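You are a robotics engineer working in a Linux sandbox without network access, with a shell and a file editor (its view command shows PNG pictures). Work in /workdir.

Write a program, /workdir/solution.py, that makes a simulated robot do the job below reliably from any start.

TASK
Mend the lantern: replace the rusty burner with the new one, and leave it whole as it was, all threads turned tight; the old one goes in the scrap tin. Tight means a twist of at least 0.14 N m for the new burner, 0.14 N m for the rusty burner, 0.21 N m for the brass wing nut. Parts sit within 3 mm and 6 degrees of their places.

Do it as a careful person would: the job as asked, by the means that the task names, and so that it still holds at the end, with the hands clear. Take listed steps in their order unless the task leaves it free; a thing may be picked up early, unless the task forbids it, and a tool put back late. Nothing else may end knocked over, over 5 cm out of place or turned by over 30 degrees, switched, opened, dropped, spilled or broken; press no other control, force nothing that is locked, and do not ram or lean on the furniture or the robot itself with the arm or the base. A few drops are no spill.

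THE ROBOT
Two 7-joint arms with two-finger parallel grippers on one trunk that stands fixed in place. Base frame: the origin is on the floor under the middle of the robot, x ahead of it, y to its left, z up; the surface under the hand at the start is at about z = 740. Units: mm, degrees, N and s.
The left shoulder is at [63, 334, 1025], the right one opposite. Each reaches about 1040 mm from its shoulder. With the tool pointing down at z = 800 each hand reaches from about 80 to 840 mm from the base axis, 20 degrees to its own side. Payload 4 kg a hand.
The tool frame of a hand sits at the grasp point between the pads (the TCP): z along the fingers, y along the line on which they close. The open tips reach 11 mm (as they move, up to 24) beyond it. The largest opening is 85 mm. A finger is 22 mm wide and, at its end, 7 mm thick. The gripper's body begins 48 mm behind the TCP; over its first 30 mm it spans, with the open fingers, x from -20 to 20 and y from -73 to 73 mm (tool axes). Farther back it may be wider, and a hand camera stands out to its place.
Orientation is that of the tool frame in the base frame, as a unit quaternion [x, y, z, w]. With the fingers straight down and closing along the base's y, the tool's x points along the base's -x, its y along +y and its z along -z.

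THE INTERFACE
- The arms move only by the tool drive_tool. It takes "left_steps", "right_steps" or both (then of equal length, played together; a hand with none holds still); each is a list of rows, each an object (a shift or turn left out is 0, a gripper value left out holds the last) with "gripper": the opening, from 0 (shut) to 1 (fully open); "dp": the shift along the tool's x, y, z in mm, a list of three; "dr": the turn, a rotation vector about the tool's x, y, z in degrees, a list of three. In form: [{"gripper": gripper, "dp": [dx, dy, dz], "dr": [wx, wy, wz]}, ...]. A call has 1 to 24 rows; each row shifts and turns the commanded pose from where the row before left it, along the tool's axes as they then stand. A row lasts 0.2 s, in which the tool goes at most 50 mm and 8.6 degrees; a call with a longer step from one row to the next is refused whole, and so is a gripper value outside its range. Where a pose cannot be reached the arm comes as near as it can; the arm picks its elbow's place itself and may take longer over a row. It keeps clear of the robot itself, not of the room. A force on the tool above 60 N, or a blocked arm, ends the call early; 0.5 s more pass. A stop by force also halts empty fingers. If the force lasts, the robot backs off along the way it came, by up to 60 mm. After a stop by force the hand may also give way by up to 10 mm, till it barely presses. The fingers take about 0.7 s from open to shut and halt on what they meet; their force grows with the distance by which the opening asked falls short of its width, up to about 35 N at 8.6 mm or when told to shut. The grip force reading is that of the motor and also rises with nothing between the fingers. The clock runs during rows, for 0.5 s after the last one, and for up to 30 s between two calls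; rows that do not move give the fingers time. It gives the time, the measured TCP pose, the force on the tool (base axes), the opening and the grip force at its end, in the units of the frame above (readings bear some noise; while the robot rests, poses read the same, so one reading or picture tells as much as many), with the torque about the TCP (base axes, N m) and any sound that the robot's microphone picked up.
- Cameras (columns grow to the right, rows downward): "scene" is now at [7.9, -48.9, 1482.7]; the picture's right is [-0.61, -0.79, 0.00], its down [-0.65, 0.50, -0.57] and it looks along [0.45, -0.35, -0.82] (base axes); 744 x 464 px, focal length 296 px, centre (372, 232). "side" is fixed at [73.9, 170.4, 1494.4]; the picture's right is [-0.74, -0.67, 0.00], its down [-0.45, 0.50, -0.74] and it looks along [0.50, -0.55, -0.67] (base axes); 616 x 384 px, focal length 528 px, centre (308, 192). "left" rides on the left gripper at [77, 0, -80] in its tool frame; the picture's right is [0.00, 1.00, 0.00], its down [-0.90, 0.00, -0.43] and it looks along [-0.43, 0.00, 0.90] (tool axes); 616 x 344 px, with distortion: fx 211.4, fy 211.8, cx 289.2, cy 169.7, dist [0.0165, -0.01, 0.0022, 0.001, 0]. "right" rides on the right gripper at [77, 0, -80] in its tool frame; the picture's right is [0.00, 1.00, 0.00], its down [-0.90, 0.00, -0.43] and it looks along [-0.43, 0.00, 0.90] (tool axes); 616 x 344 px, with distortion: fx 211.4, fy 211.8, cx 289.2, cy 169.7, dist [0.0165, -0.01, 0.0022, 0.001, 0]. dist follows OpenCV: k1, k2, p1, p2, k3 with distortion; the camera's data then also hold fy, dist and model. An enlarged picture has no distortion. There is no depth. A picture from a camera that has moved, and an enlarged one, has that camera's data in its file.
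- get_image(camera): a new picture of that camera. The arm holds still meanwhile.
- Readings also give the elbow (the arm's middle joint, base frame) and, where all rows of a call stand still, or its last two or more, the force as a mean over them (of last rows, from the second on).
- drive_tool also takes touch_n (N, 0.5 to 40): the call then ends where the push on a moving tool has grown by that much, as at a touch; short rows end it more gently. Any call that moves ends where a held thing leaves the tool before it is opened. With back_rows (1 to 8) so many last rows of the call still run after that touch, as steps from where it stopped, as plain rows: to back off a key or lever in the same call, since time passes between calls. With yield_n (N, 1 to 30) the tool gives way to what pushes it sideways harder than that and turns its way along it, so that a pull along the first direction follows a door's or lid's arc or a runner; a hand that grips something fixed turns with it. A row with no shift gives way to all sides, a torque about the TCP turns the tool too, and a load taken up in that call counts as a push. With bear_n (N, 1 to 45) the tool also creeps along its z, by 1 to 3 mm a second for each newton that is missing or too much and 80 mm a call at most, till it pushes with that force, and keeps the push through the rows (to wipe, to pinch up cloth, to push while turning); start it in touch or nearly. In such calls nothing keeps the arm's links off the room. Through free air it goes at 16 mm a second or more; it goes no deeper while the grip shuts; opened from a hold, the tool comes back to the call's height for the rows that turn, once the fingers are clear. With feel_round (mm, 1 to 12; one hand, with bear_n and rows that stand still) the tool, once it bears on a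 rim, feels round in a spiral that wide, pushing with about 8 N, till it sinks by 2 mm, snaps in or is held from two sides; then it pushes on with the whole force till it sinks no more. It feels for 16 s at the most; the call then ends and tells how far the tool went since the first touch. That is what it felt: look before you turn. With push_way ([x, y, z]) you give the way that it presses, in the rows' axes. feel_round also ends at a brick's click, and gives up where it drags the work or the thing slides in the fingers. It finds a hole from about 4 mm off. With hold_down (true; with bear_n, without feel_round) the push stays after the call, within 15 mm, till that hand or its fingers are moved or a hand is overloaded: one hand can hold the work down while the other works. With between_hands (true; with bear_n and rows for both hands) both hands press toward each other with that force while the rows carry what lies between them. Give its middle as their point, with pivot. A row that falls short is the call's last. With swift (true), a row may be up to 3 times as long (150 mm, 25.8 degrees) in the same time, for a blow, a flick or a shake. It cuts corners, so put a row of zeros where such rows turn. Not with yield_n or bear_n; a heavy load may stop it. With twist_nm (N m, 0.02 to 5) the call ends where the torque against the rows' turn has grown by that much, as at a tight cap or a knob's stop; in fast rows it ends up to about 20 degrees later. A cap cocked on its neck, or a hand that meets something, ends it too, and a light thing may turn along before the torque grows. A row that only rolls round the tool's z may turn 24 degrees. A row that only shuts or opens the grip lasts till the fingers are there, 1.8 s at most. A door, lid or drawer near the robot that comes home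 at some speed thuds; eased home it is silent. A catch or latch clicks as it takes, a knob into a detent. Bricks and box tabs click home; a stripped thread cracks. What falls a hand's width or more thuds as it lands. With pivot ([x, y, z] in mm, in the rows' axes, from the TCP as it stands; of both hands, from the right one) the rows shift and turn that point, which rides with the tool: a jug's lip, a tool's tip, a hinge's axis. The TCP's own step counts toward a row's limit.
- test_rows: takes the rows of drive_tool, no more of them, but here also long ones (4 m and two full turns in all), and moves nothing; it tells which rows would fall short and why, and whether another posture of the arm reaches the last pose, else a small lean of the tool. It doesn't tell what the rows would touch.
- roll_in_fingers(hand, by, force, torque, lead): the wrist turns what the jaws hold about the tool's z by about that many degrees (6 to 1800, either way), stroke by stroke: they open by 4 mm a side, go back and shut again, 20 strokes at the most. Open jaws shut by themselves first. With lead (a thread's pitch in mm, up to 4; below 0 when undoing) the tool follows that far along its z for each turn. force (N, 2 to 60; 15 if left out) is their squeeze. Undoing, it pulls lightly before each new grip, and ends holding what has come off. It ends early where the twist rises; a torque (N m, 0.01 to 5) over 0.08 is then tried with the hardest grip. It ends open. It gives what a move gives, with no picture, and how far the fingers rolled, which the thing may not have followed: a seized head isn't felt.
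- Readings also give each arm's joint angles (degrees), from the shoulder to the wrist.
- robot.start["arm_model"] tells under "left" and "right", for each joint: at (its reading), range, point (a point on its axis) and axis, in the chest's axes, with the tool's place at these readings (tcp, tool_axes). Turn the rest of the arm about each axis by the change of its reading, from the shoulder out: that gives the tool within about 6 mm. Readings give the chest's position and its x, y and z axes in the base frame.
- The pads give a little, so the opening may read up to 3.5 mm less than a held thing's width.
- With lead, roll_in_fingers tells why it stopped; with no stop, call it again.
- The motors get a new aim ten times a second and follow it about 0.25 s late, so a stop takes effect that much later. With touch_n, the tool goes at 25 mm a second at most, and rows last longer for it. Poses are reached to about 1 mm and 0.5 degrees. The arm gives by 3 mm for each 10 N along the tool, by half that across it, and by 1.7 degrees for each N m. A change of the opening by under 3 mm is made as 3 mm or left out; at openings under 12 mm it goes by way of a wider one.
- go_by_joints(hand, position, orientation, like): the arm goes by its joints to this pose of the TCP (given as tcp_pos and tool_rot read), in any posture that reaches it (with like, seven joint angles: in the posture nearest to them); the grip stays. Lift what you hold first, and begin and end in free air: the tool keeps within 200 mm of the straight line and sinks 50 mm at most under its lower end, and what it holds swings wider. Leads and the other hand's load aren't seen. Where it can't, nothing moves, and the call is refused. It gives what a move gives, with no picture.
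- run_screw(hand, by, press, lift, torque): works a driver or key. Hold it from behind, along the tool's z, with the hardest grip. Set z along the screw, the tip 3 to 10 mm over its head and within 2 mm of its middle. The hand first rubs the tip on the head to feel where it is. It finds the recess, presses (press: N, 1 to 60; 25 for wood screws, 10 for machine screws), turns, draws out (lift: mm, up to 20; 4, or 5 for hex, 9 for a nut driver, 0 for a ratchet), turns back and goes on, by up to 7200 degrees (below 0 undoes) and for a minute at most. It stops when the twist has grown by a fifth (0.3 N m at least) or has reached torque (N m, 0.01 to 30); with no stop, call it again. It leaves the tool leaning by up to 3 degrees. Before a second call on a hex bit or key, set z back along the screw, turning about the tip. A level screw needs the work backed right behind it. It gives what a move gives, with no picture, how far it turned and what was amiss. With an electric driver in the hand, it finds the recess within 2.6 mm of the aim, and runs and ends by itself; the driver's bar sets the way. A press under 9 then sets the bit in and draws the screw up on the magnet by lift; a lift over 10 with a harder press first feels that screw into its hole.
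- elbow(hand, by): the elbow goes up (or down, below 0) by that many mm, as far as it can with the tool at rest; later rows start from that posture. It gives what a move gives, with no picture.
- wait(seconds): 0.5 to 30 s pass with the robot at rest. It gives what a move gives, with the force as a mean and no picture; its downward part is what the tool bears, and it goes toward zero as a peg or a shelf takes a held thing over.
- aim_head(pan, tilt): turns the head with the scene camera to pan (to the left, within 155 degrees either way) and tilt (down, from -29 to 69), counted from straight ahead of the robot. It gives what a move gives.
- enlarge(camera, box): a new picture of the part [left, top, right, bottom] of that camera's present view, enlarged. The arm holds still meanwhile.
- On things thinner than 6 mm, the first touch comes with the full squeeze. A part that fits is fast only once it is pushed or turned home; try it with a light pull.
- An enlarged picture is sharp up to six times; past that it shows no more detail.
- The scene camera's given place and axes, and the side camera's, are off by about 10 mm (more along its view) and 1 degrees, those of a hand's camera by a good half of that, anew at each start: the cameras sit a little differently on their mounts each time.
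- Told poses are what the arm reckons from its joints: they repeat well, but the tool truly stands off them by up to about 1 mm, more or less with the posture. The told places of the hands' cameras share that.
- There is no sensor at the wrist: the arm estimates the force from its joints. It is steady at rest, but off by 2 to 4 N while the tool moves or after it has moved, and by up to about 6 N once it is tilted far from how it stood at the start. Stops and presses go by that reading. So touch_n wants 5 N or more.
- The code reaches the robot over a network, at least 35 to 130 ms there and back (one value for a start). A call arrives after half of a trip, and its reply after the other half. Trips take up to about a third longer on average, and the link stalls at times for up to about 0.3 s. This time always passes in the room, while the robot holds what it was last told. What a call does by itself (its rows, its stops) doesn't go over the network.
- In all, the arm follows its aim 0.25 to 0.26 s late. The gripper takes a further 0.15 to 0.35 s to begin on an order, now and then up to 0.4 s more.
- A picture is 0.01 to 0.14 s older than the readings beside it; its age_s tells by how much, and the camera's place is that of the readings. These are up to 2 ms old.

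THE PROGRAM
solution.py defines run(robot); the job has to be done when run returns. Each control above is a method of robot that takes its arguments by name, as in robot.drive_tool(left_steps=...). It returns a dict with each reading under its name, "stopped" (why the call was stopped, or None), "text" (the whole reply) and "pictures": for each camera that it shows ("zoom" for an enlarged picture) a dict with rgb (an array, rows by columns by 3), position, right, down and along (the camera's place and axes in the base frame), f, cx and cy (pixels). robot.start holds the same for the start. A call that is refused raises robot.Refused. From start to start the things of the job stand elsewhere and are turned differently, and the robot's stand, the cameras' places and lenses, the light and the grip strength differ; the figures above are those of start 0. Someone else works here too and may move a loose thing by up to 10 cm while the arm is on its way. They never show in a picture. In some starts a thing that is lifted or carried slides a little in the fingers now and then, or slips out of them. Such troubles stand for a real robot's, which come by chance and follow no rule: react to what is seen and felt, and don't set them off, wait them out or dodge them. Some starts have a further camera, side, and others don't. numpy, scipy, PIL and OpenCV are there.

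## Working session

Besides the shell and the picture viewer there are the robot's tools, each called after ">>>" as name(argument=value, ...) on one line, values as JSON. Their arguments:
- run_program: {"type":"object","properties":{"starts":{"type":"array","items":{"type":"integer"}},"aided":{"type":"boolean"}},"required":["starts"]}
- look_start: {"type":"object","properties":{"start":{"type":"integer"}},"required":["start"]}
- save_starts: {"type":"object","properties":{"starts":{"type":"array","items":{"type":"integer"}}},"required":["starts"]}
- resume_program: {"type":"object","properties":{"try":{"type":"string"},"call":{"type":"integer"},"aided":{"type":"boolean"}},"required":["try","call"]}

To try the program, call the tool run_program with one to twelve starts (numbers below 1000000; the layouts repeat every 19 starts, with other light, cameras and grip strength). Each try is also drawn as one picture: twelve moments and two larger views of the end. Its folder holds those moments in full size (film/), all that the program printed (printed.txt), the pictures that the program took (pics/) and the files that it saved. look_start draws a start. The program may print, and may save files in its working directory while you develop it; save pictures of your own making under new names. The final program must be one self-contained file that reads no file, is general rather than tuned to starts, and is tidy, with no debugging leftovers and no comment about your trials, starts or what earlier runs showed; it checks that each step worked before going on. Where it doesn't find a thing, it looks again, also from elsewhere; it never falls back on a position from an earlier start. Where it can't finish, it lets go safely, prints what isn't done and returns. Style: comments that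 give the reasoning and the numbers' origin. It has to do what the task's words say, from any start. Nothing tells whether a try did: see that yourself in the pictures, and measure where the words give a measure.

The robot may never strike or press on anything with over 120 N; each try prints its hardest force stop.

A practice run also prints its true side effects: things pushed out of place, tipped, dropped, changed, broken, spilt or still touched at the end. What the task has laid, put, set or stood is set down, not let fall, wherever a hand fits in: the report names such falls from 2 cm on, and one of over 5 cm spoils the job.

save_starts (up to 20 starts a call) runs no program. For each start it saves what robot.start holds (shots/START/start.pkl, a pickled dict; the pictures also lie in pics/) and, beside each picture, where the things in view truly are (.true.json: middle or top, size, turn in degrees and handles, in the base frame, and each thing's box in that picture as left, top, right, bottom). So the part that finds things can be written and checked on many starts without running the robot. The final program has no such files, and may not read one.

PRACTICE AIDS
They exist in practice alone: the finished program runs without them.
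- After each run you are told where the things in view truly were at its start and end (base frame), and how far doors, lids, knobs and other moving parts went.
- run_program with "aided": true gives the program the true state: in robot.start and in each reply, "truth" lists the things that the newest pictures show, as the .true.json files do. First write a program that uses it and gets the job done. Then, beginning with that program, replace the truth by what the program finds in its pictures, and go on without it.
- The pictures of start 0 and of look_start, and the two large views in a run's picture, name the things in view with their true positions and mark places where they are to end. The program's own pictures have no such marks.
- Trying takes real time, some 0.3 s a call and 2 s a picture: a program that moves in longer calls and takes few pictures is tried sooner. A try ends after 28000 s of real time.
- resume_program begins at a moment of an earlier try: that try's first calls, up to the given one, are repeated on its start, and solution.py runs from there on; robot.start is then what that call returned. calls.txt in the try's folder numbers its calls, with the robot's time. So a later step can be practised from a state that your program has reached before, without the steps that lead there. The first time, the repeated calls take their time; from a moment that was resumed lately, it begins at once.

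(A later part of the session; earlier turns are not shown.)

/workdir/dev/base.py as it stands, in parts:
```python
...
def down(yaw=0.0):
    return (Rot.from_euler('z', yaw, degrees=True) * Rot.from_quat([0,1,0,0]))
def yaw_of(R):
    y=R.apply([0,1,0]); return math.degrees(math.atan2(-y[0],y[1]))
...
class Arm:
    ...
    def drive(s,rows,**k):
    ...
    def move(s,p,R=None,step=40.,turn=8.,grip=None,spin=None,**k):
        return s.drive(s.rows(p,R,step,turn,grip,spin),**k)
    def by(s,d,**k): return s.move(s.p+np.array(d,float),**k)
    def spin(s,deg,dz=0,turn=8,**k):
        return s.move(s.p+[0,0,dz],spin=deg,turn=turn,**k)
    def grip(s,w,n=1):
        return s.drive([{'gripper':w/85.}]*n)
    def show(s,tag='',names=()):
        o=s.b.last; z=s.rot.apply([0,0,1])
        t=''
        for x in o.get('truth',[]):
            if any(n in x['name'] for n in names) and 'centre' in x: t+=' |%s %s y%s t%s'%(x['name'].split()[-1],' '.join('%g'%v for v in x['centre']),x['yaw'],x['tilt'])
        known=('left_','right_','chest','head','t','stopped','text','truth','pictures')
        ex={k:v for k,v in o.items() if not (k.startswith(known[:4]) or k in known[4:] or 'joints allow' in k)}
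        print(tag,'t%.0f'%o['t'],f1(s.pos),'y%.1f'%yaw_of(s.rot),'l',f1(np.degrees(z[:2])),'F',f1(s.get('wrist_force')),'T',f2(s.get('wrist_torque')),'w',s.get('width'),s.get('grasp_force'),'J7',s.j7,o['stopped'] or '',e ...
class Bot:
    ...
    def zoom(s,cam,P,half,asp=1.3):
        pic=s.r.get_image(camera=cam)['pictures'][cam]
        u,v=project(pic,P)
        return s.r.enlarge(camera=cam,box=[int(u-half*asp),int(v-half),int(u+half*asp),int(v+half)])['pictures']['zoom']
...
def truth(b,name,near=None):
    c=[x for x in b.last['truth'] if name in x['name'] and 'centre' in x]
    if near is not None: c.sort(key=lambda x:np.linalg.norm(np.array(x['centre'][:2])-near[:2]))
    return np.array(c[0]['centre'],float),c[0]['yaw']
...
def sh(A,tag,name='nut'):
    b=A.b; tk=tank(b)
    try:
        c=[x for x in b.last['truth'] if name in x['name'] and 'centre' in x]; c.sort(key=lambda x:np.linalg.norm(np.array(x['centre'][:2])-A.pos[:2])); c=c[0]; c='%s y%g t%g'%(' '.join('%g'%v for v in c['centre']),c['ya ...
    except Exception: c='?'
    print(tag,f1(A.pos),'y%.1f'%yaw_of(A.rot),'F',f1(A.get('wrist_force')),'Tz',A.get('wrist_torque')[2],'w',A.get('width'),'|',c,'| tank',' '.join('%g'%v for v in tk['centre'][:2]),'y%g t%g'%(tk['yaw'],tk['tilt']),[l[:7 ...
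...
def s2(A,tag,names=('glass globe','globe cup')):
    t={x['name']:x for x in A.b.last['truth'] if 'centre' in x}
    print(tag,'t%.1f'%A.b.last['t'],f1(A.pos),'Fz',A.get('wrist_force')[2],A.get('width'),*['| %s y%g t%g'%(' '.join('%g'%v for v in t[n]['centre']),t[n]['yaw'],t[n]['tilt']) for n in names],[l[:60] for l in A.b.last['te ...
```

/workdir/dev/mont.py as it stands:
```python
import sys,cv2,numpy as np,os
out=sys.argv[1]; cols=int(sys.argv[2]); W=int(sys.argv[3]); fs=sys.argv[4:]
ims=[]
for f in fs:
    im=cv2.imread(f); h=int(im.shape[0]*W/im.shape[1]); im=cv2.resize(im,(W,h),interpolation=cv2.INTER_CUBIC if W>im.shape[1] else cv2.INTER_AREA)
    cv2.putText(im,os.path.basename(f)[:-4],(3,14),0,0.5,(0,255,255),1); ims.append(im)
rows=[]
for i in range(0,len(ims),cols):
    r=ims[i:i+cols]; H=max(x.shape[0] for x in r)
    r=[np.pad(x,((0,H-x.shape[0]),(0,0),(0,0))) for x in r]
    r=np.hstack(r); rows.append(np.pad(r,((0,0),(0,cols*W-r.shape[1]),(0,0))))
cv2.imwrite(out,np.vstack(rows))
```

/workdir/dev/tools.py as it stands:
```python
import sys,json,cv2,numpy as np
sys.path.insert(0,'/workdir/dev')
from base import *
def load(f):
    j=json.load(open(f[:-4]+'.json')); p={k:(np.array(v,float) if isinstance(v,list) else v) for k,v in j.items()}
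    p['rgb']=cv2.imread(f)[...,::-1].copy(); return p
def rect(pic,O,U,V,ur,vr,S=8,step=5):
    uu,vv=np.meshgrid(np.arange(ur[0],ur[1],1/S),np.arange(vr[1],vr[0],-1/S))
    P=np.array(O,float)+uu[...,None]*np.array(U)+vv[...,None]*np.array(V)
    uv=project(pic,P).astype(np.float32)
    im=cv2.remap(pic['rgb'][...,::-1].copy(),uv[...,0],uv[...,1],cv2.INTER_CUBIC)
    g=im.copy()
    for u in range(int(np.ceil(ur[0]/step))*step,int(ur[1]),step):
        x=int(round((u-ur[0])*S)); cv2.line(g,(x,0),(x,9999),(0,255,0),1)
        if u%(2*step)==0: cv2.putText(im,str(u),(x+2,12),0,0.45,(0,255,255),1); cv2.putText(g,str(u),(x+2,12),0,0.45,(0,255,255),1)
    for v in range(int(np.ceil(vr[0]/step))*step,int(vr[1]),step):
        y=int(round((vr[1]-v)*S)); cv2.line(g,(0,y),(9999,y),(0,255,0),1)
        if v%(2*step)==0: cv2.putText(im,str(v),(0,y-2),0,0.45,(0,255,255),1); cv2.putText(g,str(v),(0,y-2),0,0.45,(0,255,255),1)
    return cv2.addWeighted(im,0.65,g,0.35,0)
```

```bash
cd /workdir && python - <<'E'
import pickle
s=pickle.load(open('shots/0/start.pkl','rb'))
import pprint
pprint.pprint(s['arm_model'],width=200)
print([k for k in s])
E
cat >> dev/base.py <<'E'
def hold2(b,c,phi,e=45,N=25,r=48):
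    L=b.L; a=np.radians(phi); e=np.radians(e)
    u=np.array([np.cos(a),np.sin(a),0]); z=-u*np.cos(e)-np.array([0,0,np.sin(e)]); x=u*np.sin(e)-np.array([0,0,np.cos(e)])
    R=Rot.from_matrix(np.stack([x,np.cross(z,x),z],1))
    tip=np.array([c[0],c[1],778.])+u*r
    tcp=tip-24*z-11*x
    L.move(tcp+u*90+[0,0,90],R,grip=0); L.show('L'); L.move(tcp+[0,0,12]); L.show('L')
    L.by([0,0,-25],step=2,touch_n=6); L.show('Ltouch')
    L.drive([{}]*5,bear_n=N,hold_down=True,push_way=R.inv().apply([0,0,-1]).round(3).tolist()); L.show('Lpress',('tank',)); print(b.last['text'][:300])
def park(A,xy,z,opn,carry=None):
    A.move([xy[0],xy[1],A.p[2] if carry is None else carry],step=20); A.move([xy[0],xy[1],z+8],step=25)
    A.by([0,0,-16],step=2,touch_n=5); A.show('set'); A.grip(opn); A.by([0,0,70])
E
cat dev/base.py > solution.py; cat >> solution.py <<'E'
def run(robot):
    b=Bot(robot); A=b.R; L=b.L
    A.R=down(yaw_of(A.rot))
    park(A,[350,-270],825,66); s2(A,'globe')
    c,y=truth(b,'tank')
    hold2(b,c,130)
    c,y=truth(b,'tank'); print(c,y)
    A.move([c[0],c[1],960]); A.move(A.p,down(y+180+30)); A.move([c[0],c[1],822],step=25); s2(A,'cup'); b.zoom('right',[c[0],c[1],805],70)
    A.grip(0); s2(A,'cup'); A.by([0,0,10]); s2(A,'cup'); A.by([0,0,20]); s2(A,'cup'); b.zoom('right',[c[0],c[1],825],70)
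    A.move([c[0],c[1],935]); 
    park(A,[440,-400],763,66); s2(A,'cup')
    L.show('L',('tank',))
    A.move([c[0],c[1],960]); A.move(A.p,down(y+180),grip=46); b.zoom('right',[c[0],c[1],805],70)
    for z in (860,840,830,824,820,816,812,808):
        o=A.move([c[0],c[1],z],step=10,touch_n=6); A.show('down',('tank',))
        if o['stopped']: break
    robot.get_image(camera='right'); b.zoom('side',[c[0],c[1],860],70);  b.zoom('scene',[c[0],c[1],860],50)
E
```

```text
{'left': {'at': [39.03, 34.02, -6.49, 37.66, 3.88, 108.46, 136.83],
          'axis': [[0.0, 0.0, -1.0], [0.6297, 0.7768, 0.0], [0.4346, -0.3523, 0.8288], [0.6985, 0.7128, -0.0633], [0.6914, -0.6494, 0.3165], [0.6844, 0.7291, 0.0009], [0.0005, 0.0007, -1.0]],
          'point': [[60.0, 330.0, -128.4], [63.4, 334.2, 0.0], [158.8, 265.0, 174.4], [245.8, 186.3, 349.2], [385.5, 46.4, 415.5], [458.6, -22.5, 449.0], [458.6, -22.5, 281.6]],
          'range': [[-175.0, 175.0], [-126.0, 126.0], [-175.0, 175.0], [2.0, 145.0], [-175.0, 175.0], [-117.0, 117.0], [-175.0, 175.0]],
          'slides': [False, False, False, False, False, False, False],
          'tcp': [458.6, -22.4, 139.5],
          'tool_axes': [[-1.0, 0.0003, -0.0005], [0.0003, 1.0, 0.0007], [0.0005, 0.0007, -1.0]]},
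 'right': {'at': [-19.01, -1.38, -2.34, 87.06, -0.07, 94.26, -163.33],
           'axis': [[0.0, 0.0, 1.0], [0.3257, 0.9455, 0.0], [0.0227, -0.0078, -0.9997], [0.2868, 0.958, -0.001], [-0.9553, 0.2859, -0.0753], [0.2867, 0.958, 0.0002], [-0.001, 0.0001, 1.0]],
           'point': [[60.0, -330.0, -128.4], [58.3, -335.1, 0.0], [51.4, -339.5, 210.3], [48.4, -331.7, 420.6], [249.4, -385.2, 436.3], [350.6, -415.3, 444.3], [350.8, -415.2, 276.8]],
           'range': [[-175.0, 175.0], [-126.0, 126.0], [-175.0, 175.0], [2.0, 145.0], [-175.0, 175.0], [-117.0, 117.0], [-175.0, 175.0]],
           'slides': [False, False, False, False, False, False, False],
           'tcp': [351.0, -415.2, 134.8],
           'tool_axes': [[-1.0, -0.0001, -0.001], [-0.0001, 1.0, -0.0001], [0.001, -0.0001, -1.0]]}}
['stopped', 'text', 't', 'left_tcp_pos', 'left_tool_rot', 'left_wrist_force', 'left_wrist_torque', 'left_width', 'left_grasp_force', 'left_joint angles', 'left_elbow', 'right_tcp_pos', 'right_tool_rot', 'right_wrist_force', 'right_wrist_torque', 'right_width', 'right_grasp_force', 'right_joint angles', 'right_elbow', 'chest position', 'chest axes', 'head pan, tilt', 'pictures', 'arm_model']
```

>>> resume_program(try="runs/013_start0", call=246, aided=true)

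```text
start 0: the program ran to its end; ended at 423 s after 42 calls; force stops 0; side effects: lantern tank is still touched; picture: runs/014_start0/film.png
truly, at the start (base frame, mm): lantern tank middle [519.0, -271.0, 820.0], turned -95.0 degrees; globe cup middle [519.0, -271.0, 805.0], turned -95.0 degrees; glass globe middle [519.0, -271.0, 842.0], turned -95.0 degrees; lantern hood middle [519.0, -271.0, 913.0], turned -95.0 degrees; new burner middle [530.0, -48.0, 759.0], turned -162.0 degrees; brass wing nut middle [524.0, -211.0, 896.0], turned -95.0 degrees; brass wing nut middle [514.0, -331.0, 896.0], turned -95.0 degrees; rusty burner middle [519.0, -271.0, 802.0], turned -95.0 degrees; scrap tin top [575.0, -450.0, 744.0], turned -90.0 degrees
truly, at the end (base frame, mm): lantern tank middle [534.0, -276.0, 820.0], turned -86.0 degrees; globe cup middle [437.0, -400.0, 746.0], turned -86.0 degrees; glass globe middle [351.0, -275.0, 781.0], turned -87.0 degrees; lantern hood middle [379.0, -381.0, 777.0], turned -86.0 degrees; new burner middle [530.0, -48.0, 759.0], turned -162.0 degrees; brass wing nut middle [400.0, -500.0, 750.0], turned -117.0 degrees; brass wing nut middle [400.0, -560.0, 750.0], turned -116.0 degrees; rusty burner middle [534.0, -276.0, 802.0], turned -86.0 degrees; scrap tin top [575.0, -450.0, 744.0], turned -90.0 degrees; scrap tin middle [575.0, -450.0, 757.0], turned -90.0 degrees; lantern leaflet middle [835.0, -544.0, 873.0], turned -96.0 degrees

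t: 388.5
left_tcp_pos: [496.5, -231.0, 801.2]
left_tool_rot: [0.39, 0.831, -0.167, 0.361]
left_wrist_force: [-6.2, 7.0, 24.5]
left_mean force: [-4.08, 5.01, 16.61]
left_still pressing with: 25
left_wrist_torque: [0.0, -0.25, 0.07]
left_width: 0.0
left_grasp_force: 24.7
left_joint angles: [41.8, 53.6
[ 534. -276.  820.] -86.0
cup t394.0 [532.9 -277.2 821.2] Fz -1.1 66.3 | 351 -275 781 y-87 t0 | 533 -276 805 y-87 t0 
cup t396.0 [533.6 -277.2 821.4] Fz -0.5 54.4 | 351 -275 781 y-87 t0 | 533 -276 806 y-86 t1 
cup t396.8 [533.4 -276.9 831.2] Fz -3.3 54.4 | 351 -275 781 y-87 t0 | 532 -276 816 y-86 t1 
cup t397.5 [533.5 -277.1 851.5] Fz -2.7 54.4 | 351 -275 781 y-87 t0 | 532 -276 836 y-86 t1 
set t405 [438.1 -400.5 762.1] y123.5 l [-0.3 -0.2] F [0.6 1.2 2.0] T [-0.10 0.14 -0.07] w 54.4 34.9 J7 -86.0 stopped in row 7 (right hand): the force on the tool changed by as much as was asked; the commanded pose now lies on the row's line, as far along as the tool got {'stopped in row 7 (right hand)': "the force on the tool changed by as much as was asked; the commanded pose now lies on the row's line, as far along as the tool got"} 
cup t407.1 [437.2 -401.2 832.3] Fz -1.5 66.3 | 351 -275 781 y-87 t0 | 437 -400 746 y-86 t0 
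L t407 [496.6 -231.3 801.2] y-50.3 l [26.8 -32.1] F [-5.5 5.8 24.3] T [0.04 -0.23 0.05] w 0.0 25.1 J7 -140.0    |tank 534 -276 820 y-86.0 t0
down t417 [534.2 -276.1 860.4] y93.9 l [0.0 -0.2] F [-1.7 3.0 -0.3] T [-0.46 -0.35 0.00] w 46.2 0.0 J7 -114.5    |tank 534 -276 820 y-86.0 t0
down t418 [533.5 -275.8 839.6] y93.9 l [-0.1 -0.2] F [0.1 1.2 0.8] T [-0.02 0.07 0.03] w 46.2 0.0 J7 -115.4    |tank 534 -276 820 y-86.0 t0
down t419 [534.0 -276.5 830.2] y93.9 l [-0.1 -0.2] F [0.0 1.5 1.9] T [-0.22 0.11 -0.06] w 46.2 0.1 J7 -115.7    |tank 534 -276 820 y-86.0 t0
down t420 [533.9 -276.6 824.0] y93.9 l [-0.1 -0.2] F [0.0 1.0 1.9] T [-0.08 -0.05 -0.05] w 46.2 0.0 J7 -115.9    |tank 534 -276 820 y-86.0 t0
down t421 [533.7 -276.3 819.7] y94.0 l [-0.1 -0.2] F [0.2 1.5 2.2] T [-0.34 -0.06 0.04] w 46.2 0.1 J7 -116.1    |tank 534 -276 820 y-86.0 t0
down t421 [533.5 -276.2 815.8] y94.0 l [-0.1 -0.2] F [-0.5 1.1 1.4] T [-0.20 -0.01 -0.03] w 46.2 0.1 J7 -116.3    |tank 534 -276 820 y-86.0 t0
down t422 [533.6 -276.5 812.1] y93.9 l [-0.1 -0.2] F [0.0 1.7 0.8] T [-0.13 -0.05 -0.04] w 46.2 0.0 J7 -116.4    |tank 534 -276 820 y-86.0 t0
down t423 [534.2 -276.6 807.9] y93.9 l [0.0 -0.2] F [-0.9 0.2 0.5] T [0.08 -0.13 0.00] w 46.2 0.1 J7 -116.6    |tank 534 -276 820 y-86.0 t0
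```

```bash
cd /workdir && head -12 runs/014_start0/printed.txt | cut -c1-250; ls runs/014_start0/pics/*.png | tail -14; python dev/mont.py /tmp/m.png 3 616 $(ls runs/014_start0/pics/*.png | tail -11 | grep -E 'zoom|right') 
```

```text
set t379 [350.9 -271.2 827.8] y94.5 l [0.5 0.3] F [-0.9 0.6 -0.3] T [0.03 -0.04 -0.04] w 41.5 33.6 J7 -127.3 stopped in row 5 (right hand): the force on the tool changed by as much as was asked (hand on the other arm); the commanded pose now lies on 
globe t381.8 [350.1 -270.3 897.4] Fz -0.1 66.3 | 351 -275 781 y-87 t0 | 531 -273 805 y-87 t0 
L t383 [437.5 -160.1 891.7] y-50.2 l [26.1 -31.3] F [0.4 -0.6 -0.1] T [0.20 -0.24 0.00] w 0.0 27.3 J7 -142.0   
L t384 [495.1 -229.5 814.2] y-50.2 l [26.1 -31.2] F [0.2 0.2 -1.4] T [-0.05 -0.20 0.01] w 0.0 27.3 J7 -139.3   
Ltouch t387 [495.0 -228.9 801.7] y-50.2 l [26.1 -31.3] F [0.0 0.2 0.8] T [0.11 -0.26 0.08] w 0.0 27.6 J7 -139.6 stopped in row 9 (left hand): the force on the tool changed by as much as was asked; the commanded pose now lies on the row's line, as far
Lpress t388 [496.5 -231.0 801.2] y-50.2 l [26.9 -32.0] F [-6.2 7.0 24.5] T [0.00 -0.25 0.07] w 0.0 24.7 J7 -140.0    |tank 534 -276 820 y-86.0 t0
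t: 388.5
left_tcp_pos: [496.5, -231.0, 801.2]
left_tool_rot: [0.39, 0.831, -0.167, 0.361]
left_wrist_force: [-6.2, 7.0, 24.5]
left_mean force: [-4.08, 5.01, 16.61]
left_still pressing with: 25
runs/014_start0/pics/302_right.png
runs/014_start0/pics/303_zoom.png
runs/014_start0/pics/307_right.png
runs/014_start0/pics/308_zoom.png
runs/014_start0/pics/318_right.png
runs/014_start0/pics/319_zoom.png
runs/014_start0/pics/328_right.png
runs/014_start0/pics/329_side.png
runs/014_start0/pics/330_zoom.png
runs/014_start0/pics/331_scene.png
runs/014_start0/pics/332_zoom.png
```

View /tmp/m.png

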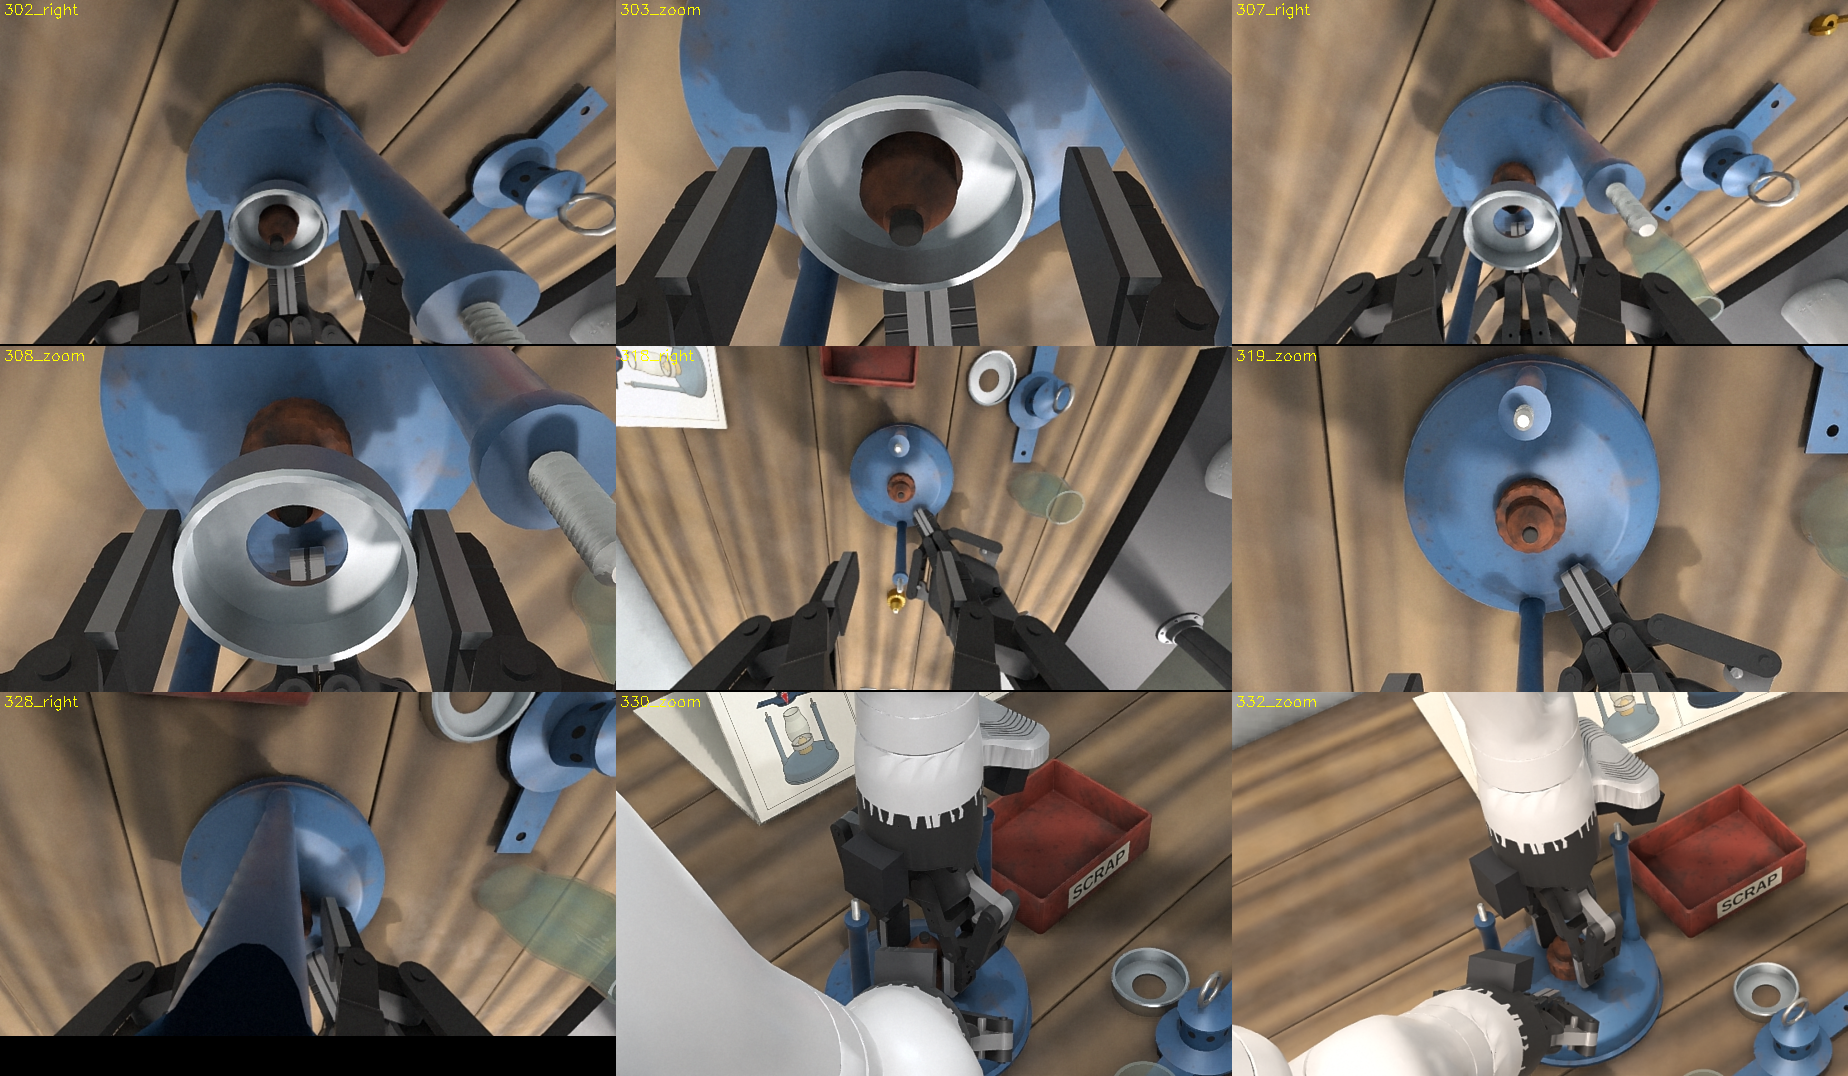

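```bash
cd /workdir && tail -3 runs/014_start0/calls.txt; cat dev/base.py > solution.py; cat >> solution.py <<'E'
def run(robot):
    b=Bot(robot); A=b.R; L=b.L
    A.R=down(yaw_of(A.rot)); A.p=np.array([534,-276,808.5])
    A.p=A.pos; 
    A.grip(42)
    for i in range(5):
        o=A.spin(-10,twist_nm=0.3); sh(A,'back','rusty')
        if o['stopped']: return
    b.zoom('scene',[534,-276,860],50)
    A.grip(0); sh(A,'grip','rusty')
    for i in range(20):
        o=A.spin(5); sh(A,'turn','rusty')
    b.zoom('scene',[534,-276,860],50)
    for k in range(3):
        A.grip(42); A.spin(-100,turn=20); sh(A,'back','rusty'); A.grip(0); sh(A,'grip','rusty'); A.spin(100,turn=20); sh(A,'turn','rusty')
    L.show('L')
E
```

```text
286 423.2 s enlarge
287 423.3 s get_image
288 423.4 s enlarge
```

>>> resume_program(try="runs/014_start0", call=288, aided=true)

```text
start 0: the program ran to its end; ended at 469 s after 43 calls; force stops 0; side effects: lantern tank is still touched; lantern old is still touched; picture: runs/015_start0/film.png
truly, at the start (base frame, mm): lantern tank middle [519.0, -271.0, 820.0], turned -95.0 degrees; globe cup middle [519.0, -271.0, 805.0], turned -95.0 degrees; glass globe middle [519.0, -271.0, 842.0], turned -95.0 degrees; lantern hood middle [519.0, -271.0, 913.0], turned -95.0 degrees; new burner middle [530.0, -48.0, 759.0], turned -162.0 degrees; brass wing nut middle [524.0, -211.0, 896.0], turned -95.0 degrees; brass wing nut middle [514.0, -331.0, 896.0], turned -95.0 degrees; rusty burner middle [519.0, -271.0, 802.0], turned -95.0 degrees; scrap tin top [575.0, -450.0, 744.0], turned -90.0 degrees
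truly, at the end (base frame, mm): lantern tank middle [535.0, -277.0, 820.0], turned -89.0 degrees; globe cup middle [437.0, -400.0, 746.0], turned -86.0 degrees; glass globe middle [351.0, -275.0, 781.0], turned -87.0 degrees; lantern hood middle [379.0, -381.0, 777.0], turned -86.0 degrees; new burner middle [530.0, -48.0, 759.0], turned -162.0 degrees; brass wing nut middle [400.0, -500.0, 750.0], turned -117.0 degrees; brass wing nut middle [400.0, -560.0, 750.0], turned -116.0 degrees; rusty burner middle [535.0, -277.0, 804.0], turned -44.0 degrees; scrap tin top [575.0, -450.0, 744.0], turned -90.0 degrees; scrap tin middle [575.0, -450.0, 757.0], turned -90.0 degrees; lantern leaflet middle [835.0, -544.0, 873.0], turned -96.0 degrees
276 y-86 t0 
turn [534.0 -276.9 807.3] y88.7 F [0.3 0.7 1.7] Tz -0.03 w 33.7 | 534 -276 802 y-44 t0 | tank 534 -276 y-86 t0 
turn [534.2 -276.9 807.3] y93.9 F [0.9 0.1 0.5] Tz -0.12 w 33.7 | 534 -276 802 y-39 t0 | tank 534 -276 y-86 t0 
turn [534.2 -276.9 807.3] y98.8 F [1.0 -0.8 0.6] Tz -0.05 w 33.7 | 534 -276 802 y-34 t0 | tank 534 -276 y-86 t0 
turn [534.3 -276.9 807.4] y104.0 F [3.3 -0.3 -1.0] Tz -0.06 w 33.7 | 534 -276 802 y-29 t0 | tank 534 -276 y-86 t0 
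turn [534.3 -276.7 807.6] y108.8 F [1.5 -1.0 1.1] Tz 0.0 w 33.7 | 534 -276 802 y-24 t0 | tank 534 -276 y-86 t0 
turn [534.4 -276.7 807.6] y114.1 F [2.2 -2.3 0.7] Tz -0.12 w 33.7 | 534 -276 802 y-19 t0 | tank 534 -276 y-86 t0 
turn [534.5 -276.6 807.6] y119.0 F [2.5 -0.5 -0.8] Tz 0.03 w 33.7 | 534 -276 802 y-14 t0 | tank 534 -276 y-86 t0 
turn [534.6 -276.6 807.6] y123.7 F [1.2 -0.3 1.2] Tz -0.23 w 33.7 | 534 -276 802 y-10 t0 | tank 534 -276 y-86 t0 
turn [534.7 -276.5 807.7] y128.7 F [2.0 -1.0 -0.4] Tz -0.2 w 33.7 | 534 -276 802 y-5 t0 | tank 534 -276 y-86 t0 
turn [534.7 -276.4 807.7] y133.8 F [2.3 -2.1 0.9] Tz -0.19 w 33.7 | 534 -276 802 y1 t0 | tank 534 -276 y-86 t0 
turn [534.8 -276.3 807.7] y138.8 F [2.0 -1.8 0.0] Tz -0.1 w 33.7 | 534 -276 802 y5 t0 | tank 534 -276 y-86 t0 
turn [534.8 -276.3 807.8] y143.6 F [3.5 -0.7 1.6] Tz -0.16 w 33.7 | 534 -276 802 y10 t0 | tank 534 -276 y-86 t0 
back [534.8 -275.9 808.3] y43.8 F [0.6 1.3 0.5] Tz -0.03 w 42.2 | 534 -276 802 y10 t0 | tank 534 -276 y-86 t0 
grip [534.2 -276.4 807.3] y43.9 F [0.3 1.2 1.6] Tz 0.0 w 34.0 | 534 -276 802 y10 t0 | tank 534 -276 y-86 t0 
turn [534.3 -276.1 808.1] y144.1 F [-0.4 -0.3 0.8] Tz -0.02 w 34.0 | 534 -276 803 y110 t0 | tank 534 -276 y-86 t0 
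back [533.5 -279.5 807.9] y43.3 F [-4.5 -4.5 -0.1] Tz 0.05 w 42.5 | 541 -275 803 y111 t0 | tank 541 -275 y-86 t0 
grip [536.4 -279.1 808.8] y43.3 F [0.8 -4.1 0.1] Tz -0.04 w 33.7 | 541 -275 803 y118 t0 | tank 541 -275 y-86 t0 
turn [540.0 -279.6 809.6] y142.9 F [10.2 -5.0 -0.1] Tz -0.15 w 33.7 | 535 -277 804 y-142 t0 | tank 535 -277 y-89 t0 
back [530.1 -279.5 807.1] y43.5 F [-7.2 -3.3 0.2] Tz 0.31 w 42.5 | 535 -277 804 y-143 t0 | tank 535 -277 y-89 t0 
grip [535.2 -276.5 809.1] y43.7 F [2.6 0.6 2.0] Tz -0.09 w 33.7 | 535 -277 804 y-143 t0 | tank 535 -277 y-89 t0 
turn [535.0 -276.0 809.3] y143.6 F [1.4 0.7 4.8] Tz -0.15 w 33.7 | 535 -277 804 y-44 t0 | tank 535 -277 y-89 t0 
L t469 [499.6 -230.8 801.4] y-49.9 l [27.2 -31.9] F [-2.9 6.4 24.4] T [0.18 -0.33 -0.04] w 0.0 25.1 J7 -140.0
```

```bash
cd /workdir && head -18 runs/015_start0/printed.txt | cut -c1-250;  python dev/mont.py /tmp/m.png 2 800 $(ls runs/015_start0/pics/*zoom.png | tail -2 ) 
```

```text
back [534.5 -276.3 808.2] y83.9 F [-0.5 1.3 1.5] Tz -0.07 w 42.5 | 534 -276 802 y-86 t0 | tank 534 -276 y-86 t0 
back [534.1 -276.2 807.5] y74.0 F [-0.6 0.7 -0.6] Tz -0.01 w 42.5 | 534 -276 802 y-86 t0 | tank 534 -276 y-86 t0 
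back [533.4 -275.9 808.3] y63.9 F [0.6 2.5 -0.2] Tz 0.01 w 42.5 | 534 -276 802 y-86 t0 | tank 534 -276 y-86 t0 
back [533.8 -276.1 808.3] y54.0 F [-0.2 0.7 0.8] Tz -0.15 w 42.2 | 534 -276 802 y-86 t0 | tank 534 -276 y-86 t0 
back [533.4 -277.0 807.4] y44.0 F [1.7 -2.6 1.1] Tz 0.08 w 42.2 | 534 -276 802 y-86 t0 | tank 534 -276 y-86 t0 
grip [534.0 -275.9 806.9] y44.0 F [2.4 -1.0 1.0] Tz -0.14 w 33.7 | 534 -276 802 y-86 t0 | tank 534 -276 y-86 t0 
turn [533.5 -276.5 807.2] y48.6 F [0.1 -1.1 0.4] Tz -0.19 w 33.7 | 534 -276 802 y-84 t0 | tank 534 -276 y-86 t0 
turn [533.7 -276.6 807.2] y53.3 F [-1.1 -0.5 -0.8] Tz -0.31 w 33.7 | 534 -276 802 y-80 t0 | tank 534 -276 y-86 t0 
turn [533.8 -276.6 807.2] y58.6 F [0.0 -1.5 0.5] Tz -0.37 w 33.7 | 534 -276 802 y-75 t0 | tank 534 -276 y-86 t0 
turn [533.9 -276.7 807.2] y63.3 F [0.1 -1.6 0.5] Tz -0.24 w 33.7 | 534 -276 802 y-70 t0 | tank 534 -276 y-86 t0 
turn [534.0 -276.7 807.3] y68.7 F [0.2 -1.2 -0.9] Tz -0.09 w 33.7 | 534 -276 802 y-65 t0 | tank 534 -276 y-86 t0 
turn [533.8 -276.9 807.2] y73.7 F [-1.6 -1.3 1.4] Tz -0.26 w 33.7 | 534 -276 802 y-59 t0 | tank 534 -276 y-86 t0 
turn [533.9 -276.9 807.2] y78.9 F [-0.7 -0.3 1.7] Tz -0.15 w 33.7 | 534 -276 802 y-54 t0 | tank 534 -276 y-86 t0 
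turn [534.0 -276.9 807.3] y83.8 F [-0.9 -2.5 1.0] Tz -0.17 w 33.7 | 534 -276 802 y-49 t0 | tank 534 -276 y-86 t0 
turn [534.0 -276.9 807.3] y88.7 F [0.3 0.7 1.7] Tz -0.03 w 33.7 | 534 -276 802 y-44 t0 | tank 534 -276 y-86 t0 
turn [534.2 -276.9 807.3] y93.9 F [0.9 0.1 0.5] Tz -0.12 w 33.7 | 534 -276 802 y-39 t0 | tank 534 -276 y-86 t0 
turn [534.2 -276.9 807.3] y98.8 F [1.0 -0.8 0.6] Tz -0.05 w 33.7 | 534 -276 802 y-34 t0 | tank 534 -276 y-86 t0 
turn [534.3 -276.9 807.4] y104.0 F [3.3 -0.3 -1.0] Tz -0.06 w 33.7 | 534 -276 802 y-29 t0 | tank 534 -276 y-86 t0 
```

View /tmp/m.png

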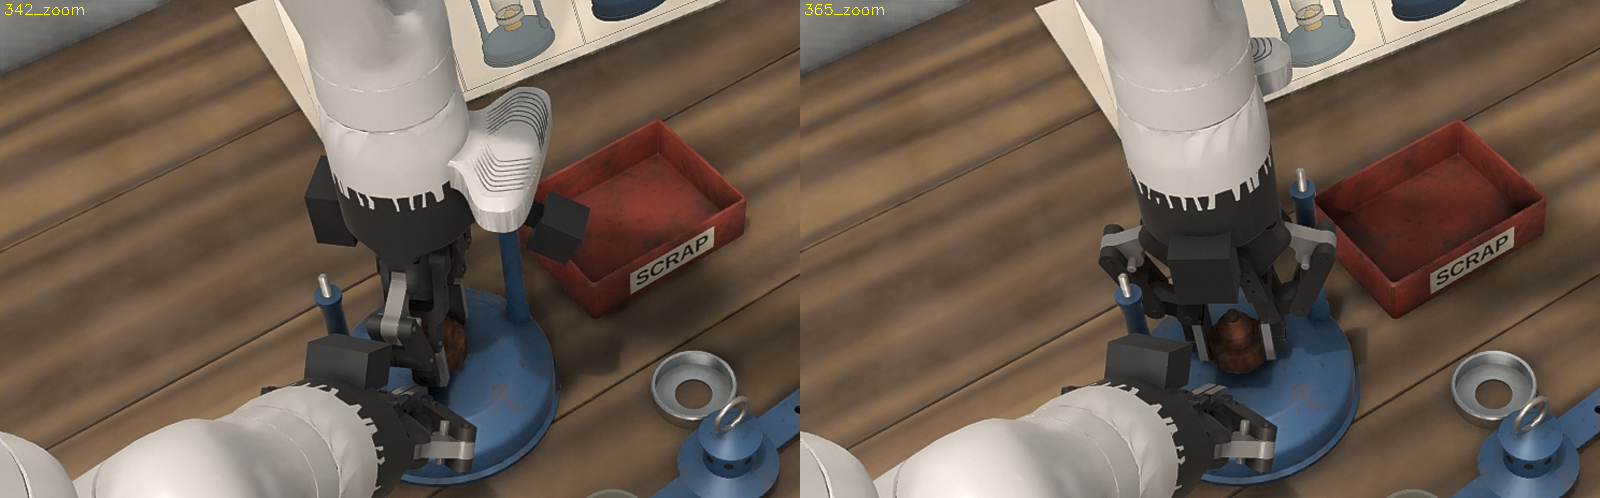

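```bash
cd /workdir && cat dev/base.py > solution.py; cat >> solution.py <<'E'
def run(robot):
    b=Bot(robot); A=b.R; L=b.L
    A.move([420,-330,1000],down(0),grip=42)
    z=np.array([0,-1.,0]); z=Rot.from_euler('x',-25.5,degrees=True).apply(z)
    x=np.cross([1.,0,0],z); 
    if x[2]<0: x=-x
    R=Rot.from_matrix(np.stack([x,np.cross(z,x),z],1))
    L.move([420,0,1050],grip=85); L.move(L.p,spin=90); L.move([420,-40,1050],R); L.show('L')
    for yaw in (0,90,180):
        A.move(A.p,down(yaw)); A.show('R')
        b.zoom('left',[420,-330,1090],110)
E
```

```text
(no output)
```

>>> run_program(starts=[0])

```text
start 0: the program ran to its end; ended at 19 s after 13 calls; force stops 0; side effects: none; picture: runs/016_start0/film.png
truly, at the start (base frame, mm): lantern tank middle [519.0, -271.0, 820.0], turned -95.0 degrees; globe cup middle [519.0, -271.0, 805.0], turned -95.0 degrees; glass globe middle [519.0, -271.0, 842.0], turned -95.0 degrees; lantern hood middle [519.0, -271.0, 913.0], turned -95.0 degrees; new burner middle [530.0, -48.0, 759.0], turned -162.0 degrees; brass wing nut middle [524.0, -211.0, 896.0], turned -95.0 degrees; brass wing nut middle [514.0, -331.0, 896.0], turned -95.0 degrees; rusty burner middle [519.0, -271.0, 802.0], turned -95.0 degrees; scrap tin top [575.0, -450.0, 744.0], turned -90.0 degrees
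truly, at the end (base frame, mm): lantern tank middle [519.0, -271.0, 820.0], turned -95.0 degrees; globe cup middle [519.0, -271.0, 805.0], turned -95.0 degrees; glass globe middle [519.0, -271.0, 842.0], turned -95.0 degrees; lantern hood middle [519.0, -271.0, 913.0], turned -95.0 degrees; new burner middle [530.0, -48.0, 759.0], turned -162.0 degrees; brass wing nut middle [524.0, -211.0, 896.0], turned -95.0 degrees; brass wing nut middle [514.0, -331.0, 896.0], turned -95.0 degrees; rusty burner middle [519.0, -271.0, 802.0], turned -95.0 degrees; scrap tin top [575.0, -450.0, 744.0], turned -90.0 degrees; scrap tin middle [575.0, -450.0, 757.0], turned -90.0 degrees
L t12 [420.3 -38.4 1052.4] y90.3 l [-0.3 -52.1] F [1.9 0.4 -0.3] T [0.20 -0.36 -0.17] w 85.3 0.1 J7 108.1  {'the left upper arm leant on something, up to 54 N': '', 'hardest press of base, trunk or arm so far': '53 N'} 
R t12 [419.2 -330.3 999.9] y-0.1 l [0.1 -0.0] F [-0.9 1.8 0.0] T [-0.24 -0.15 0.02] w 42.5 0.0 J7 -175.5  {'the left upper arm leant on something, up to 55 N': '', 'hardest press of base, trunk or arm so far': '55 N'} 
R t16 [419.0 -330.6 1000.3] y90.2 l [-0.1 0.1] F [0.4 0.6 0.2] T [-0.02 0.09 0.10] w 42.5 0.0 J7 -87.6  {'the left upper arm leant on something, up to 54 N': '', 'hardest press of base, trunk or arm so far': '55 N'} 
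R t19 [419.3 -330.6 1000.1] y-179.8 l [-0.0 0.1] F [-1.2 0.6 -0.1] T [-0.13 -0.16 0.09] w 42.5 0.0 J7 0.2  {'the left upper arm leant on something, up to 54 N': '', 'hardest press of base, trunk or arm so far': '55 N'}
```

View /workdir/runs/016_start0/film.png

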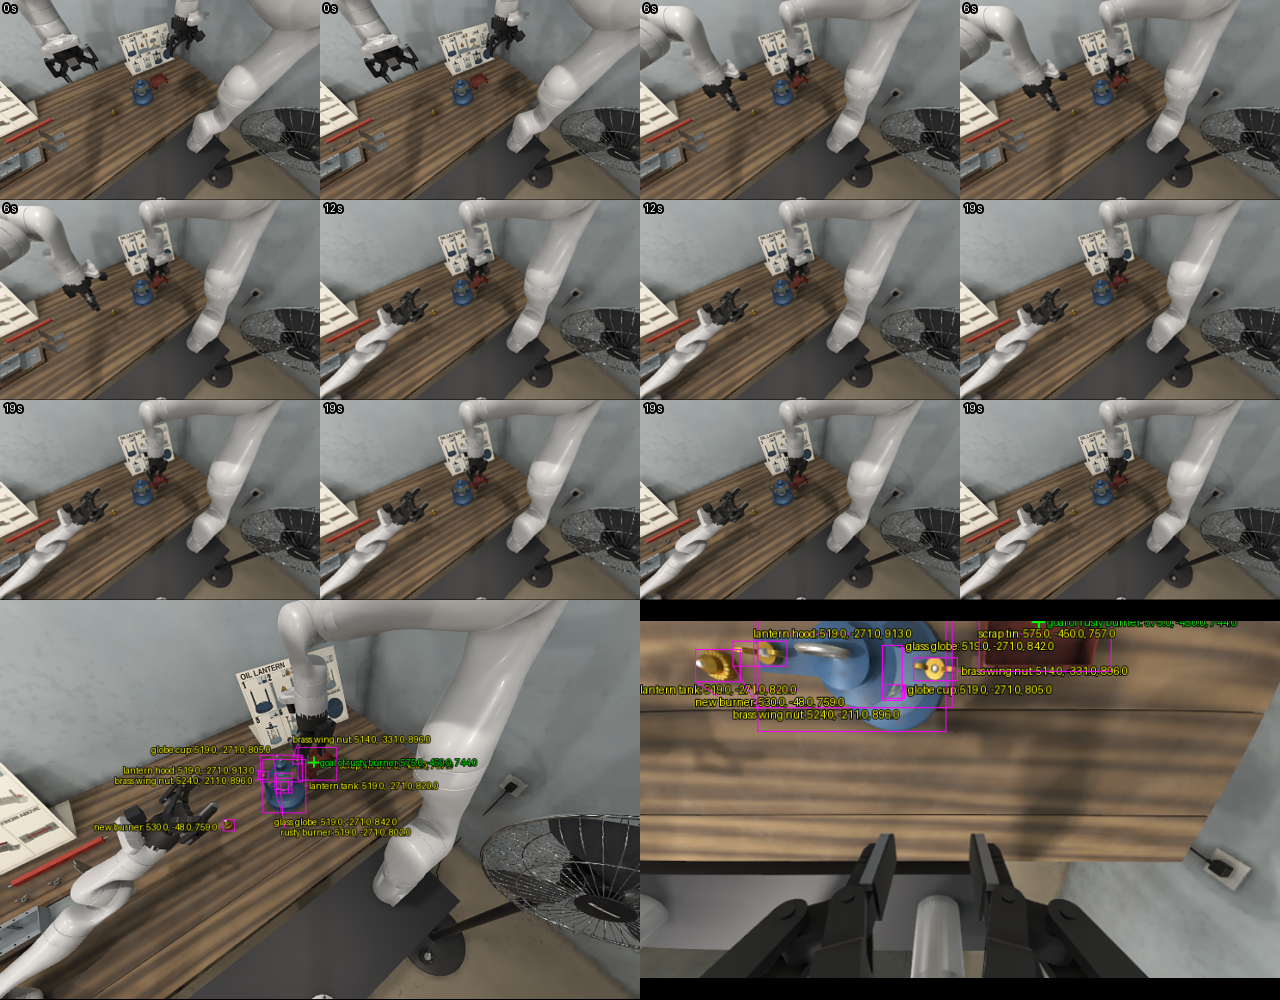

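```bash
cd /workdir && python dev/mont.py /tmp/m.png 3 616 $(ls runs/016_start0/pics/*zoom.png ) 
```

```text
(no output)
```

View /tmp/m.png

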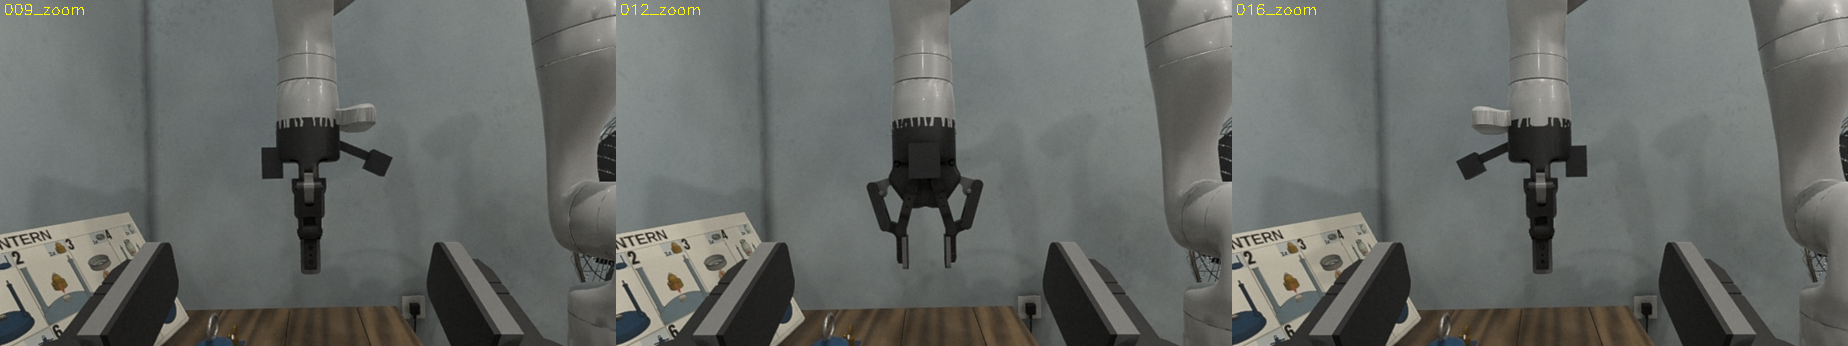

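```bash
cd /workdir && python - <<'E'
import sys; sys.path.insert(0,'dev')
from tools import *
a=rect(load('runs/016_start0/pics/009_zoom.png'),[419.2,-330.3,1000],[-1,0,0],[0,0,1],(-80,120),(-35,200),S=4,step=10)
b=rect(load('runs/016_start0/pics/012_zoom.png'),[419.2,-330.3,1000],[-1,0,0],[0,0,1],(-90,90),(-35,200),S=4,step=10)
c=rect(load('runs/016_start0/pics/016_zoom.png'),[419.2,-330.3,1000],[1,0,0],[0,0,1],(-80,120),(-35,200),S=4,step=10)
cv2.imwrite('/tmp/m.png',np.hstack([a,b,c]))
E
```

```text
(no output)
```

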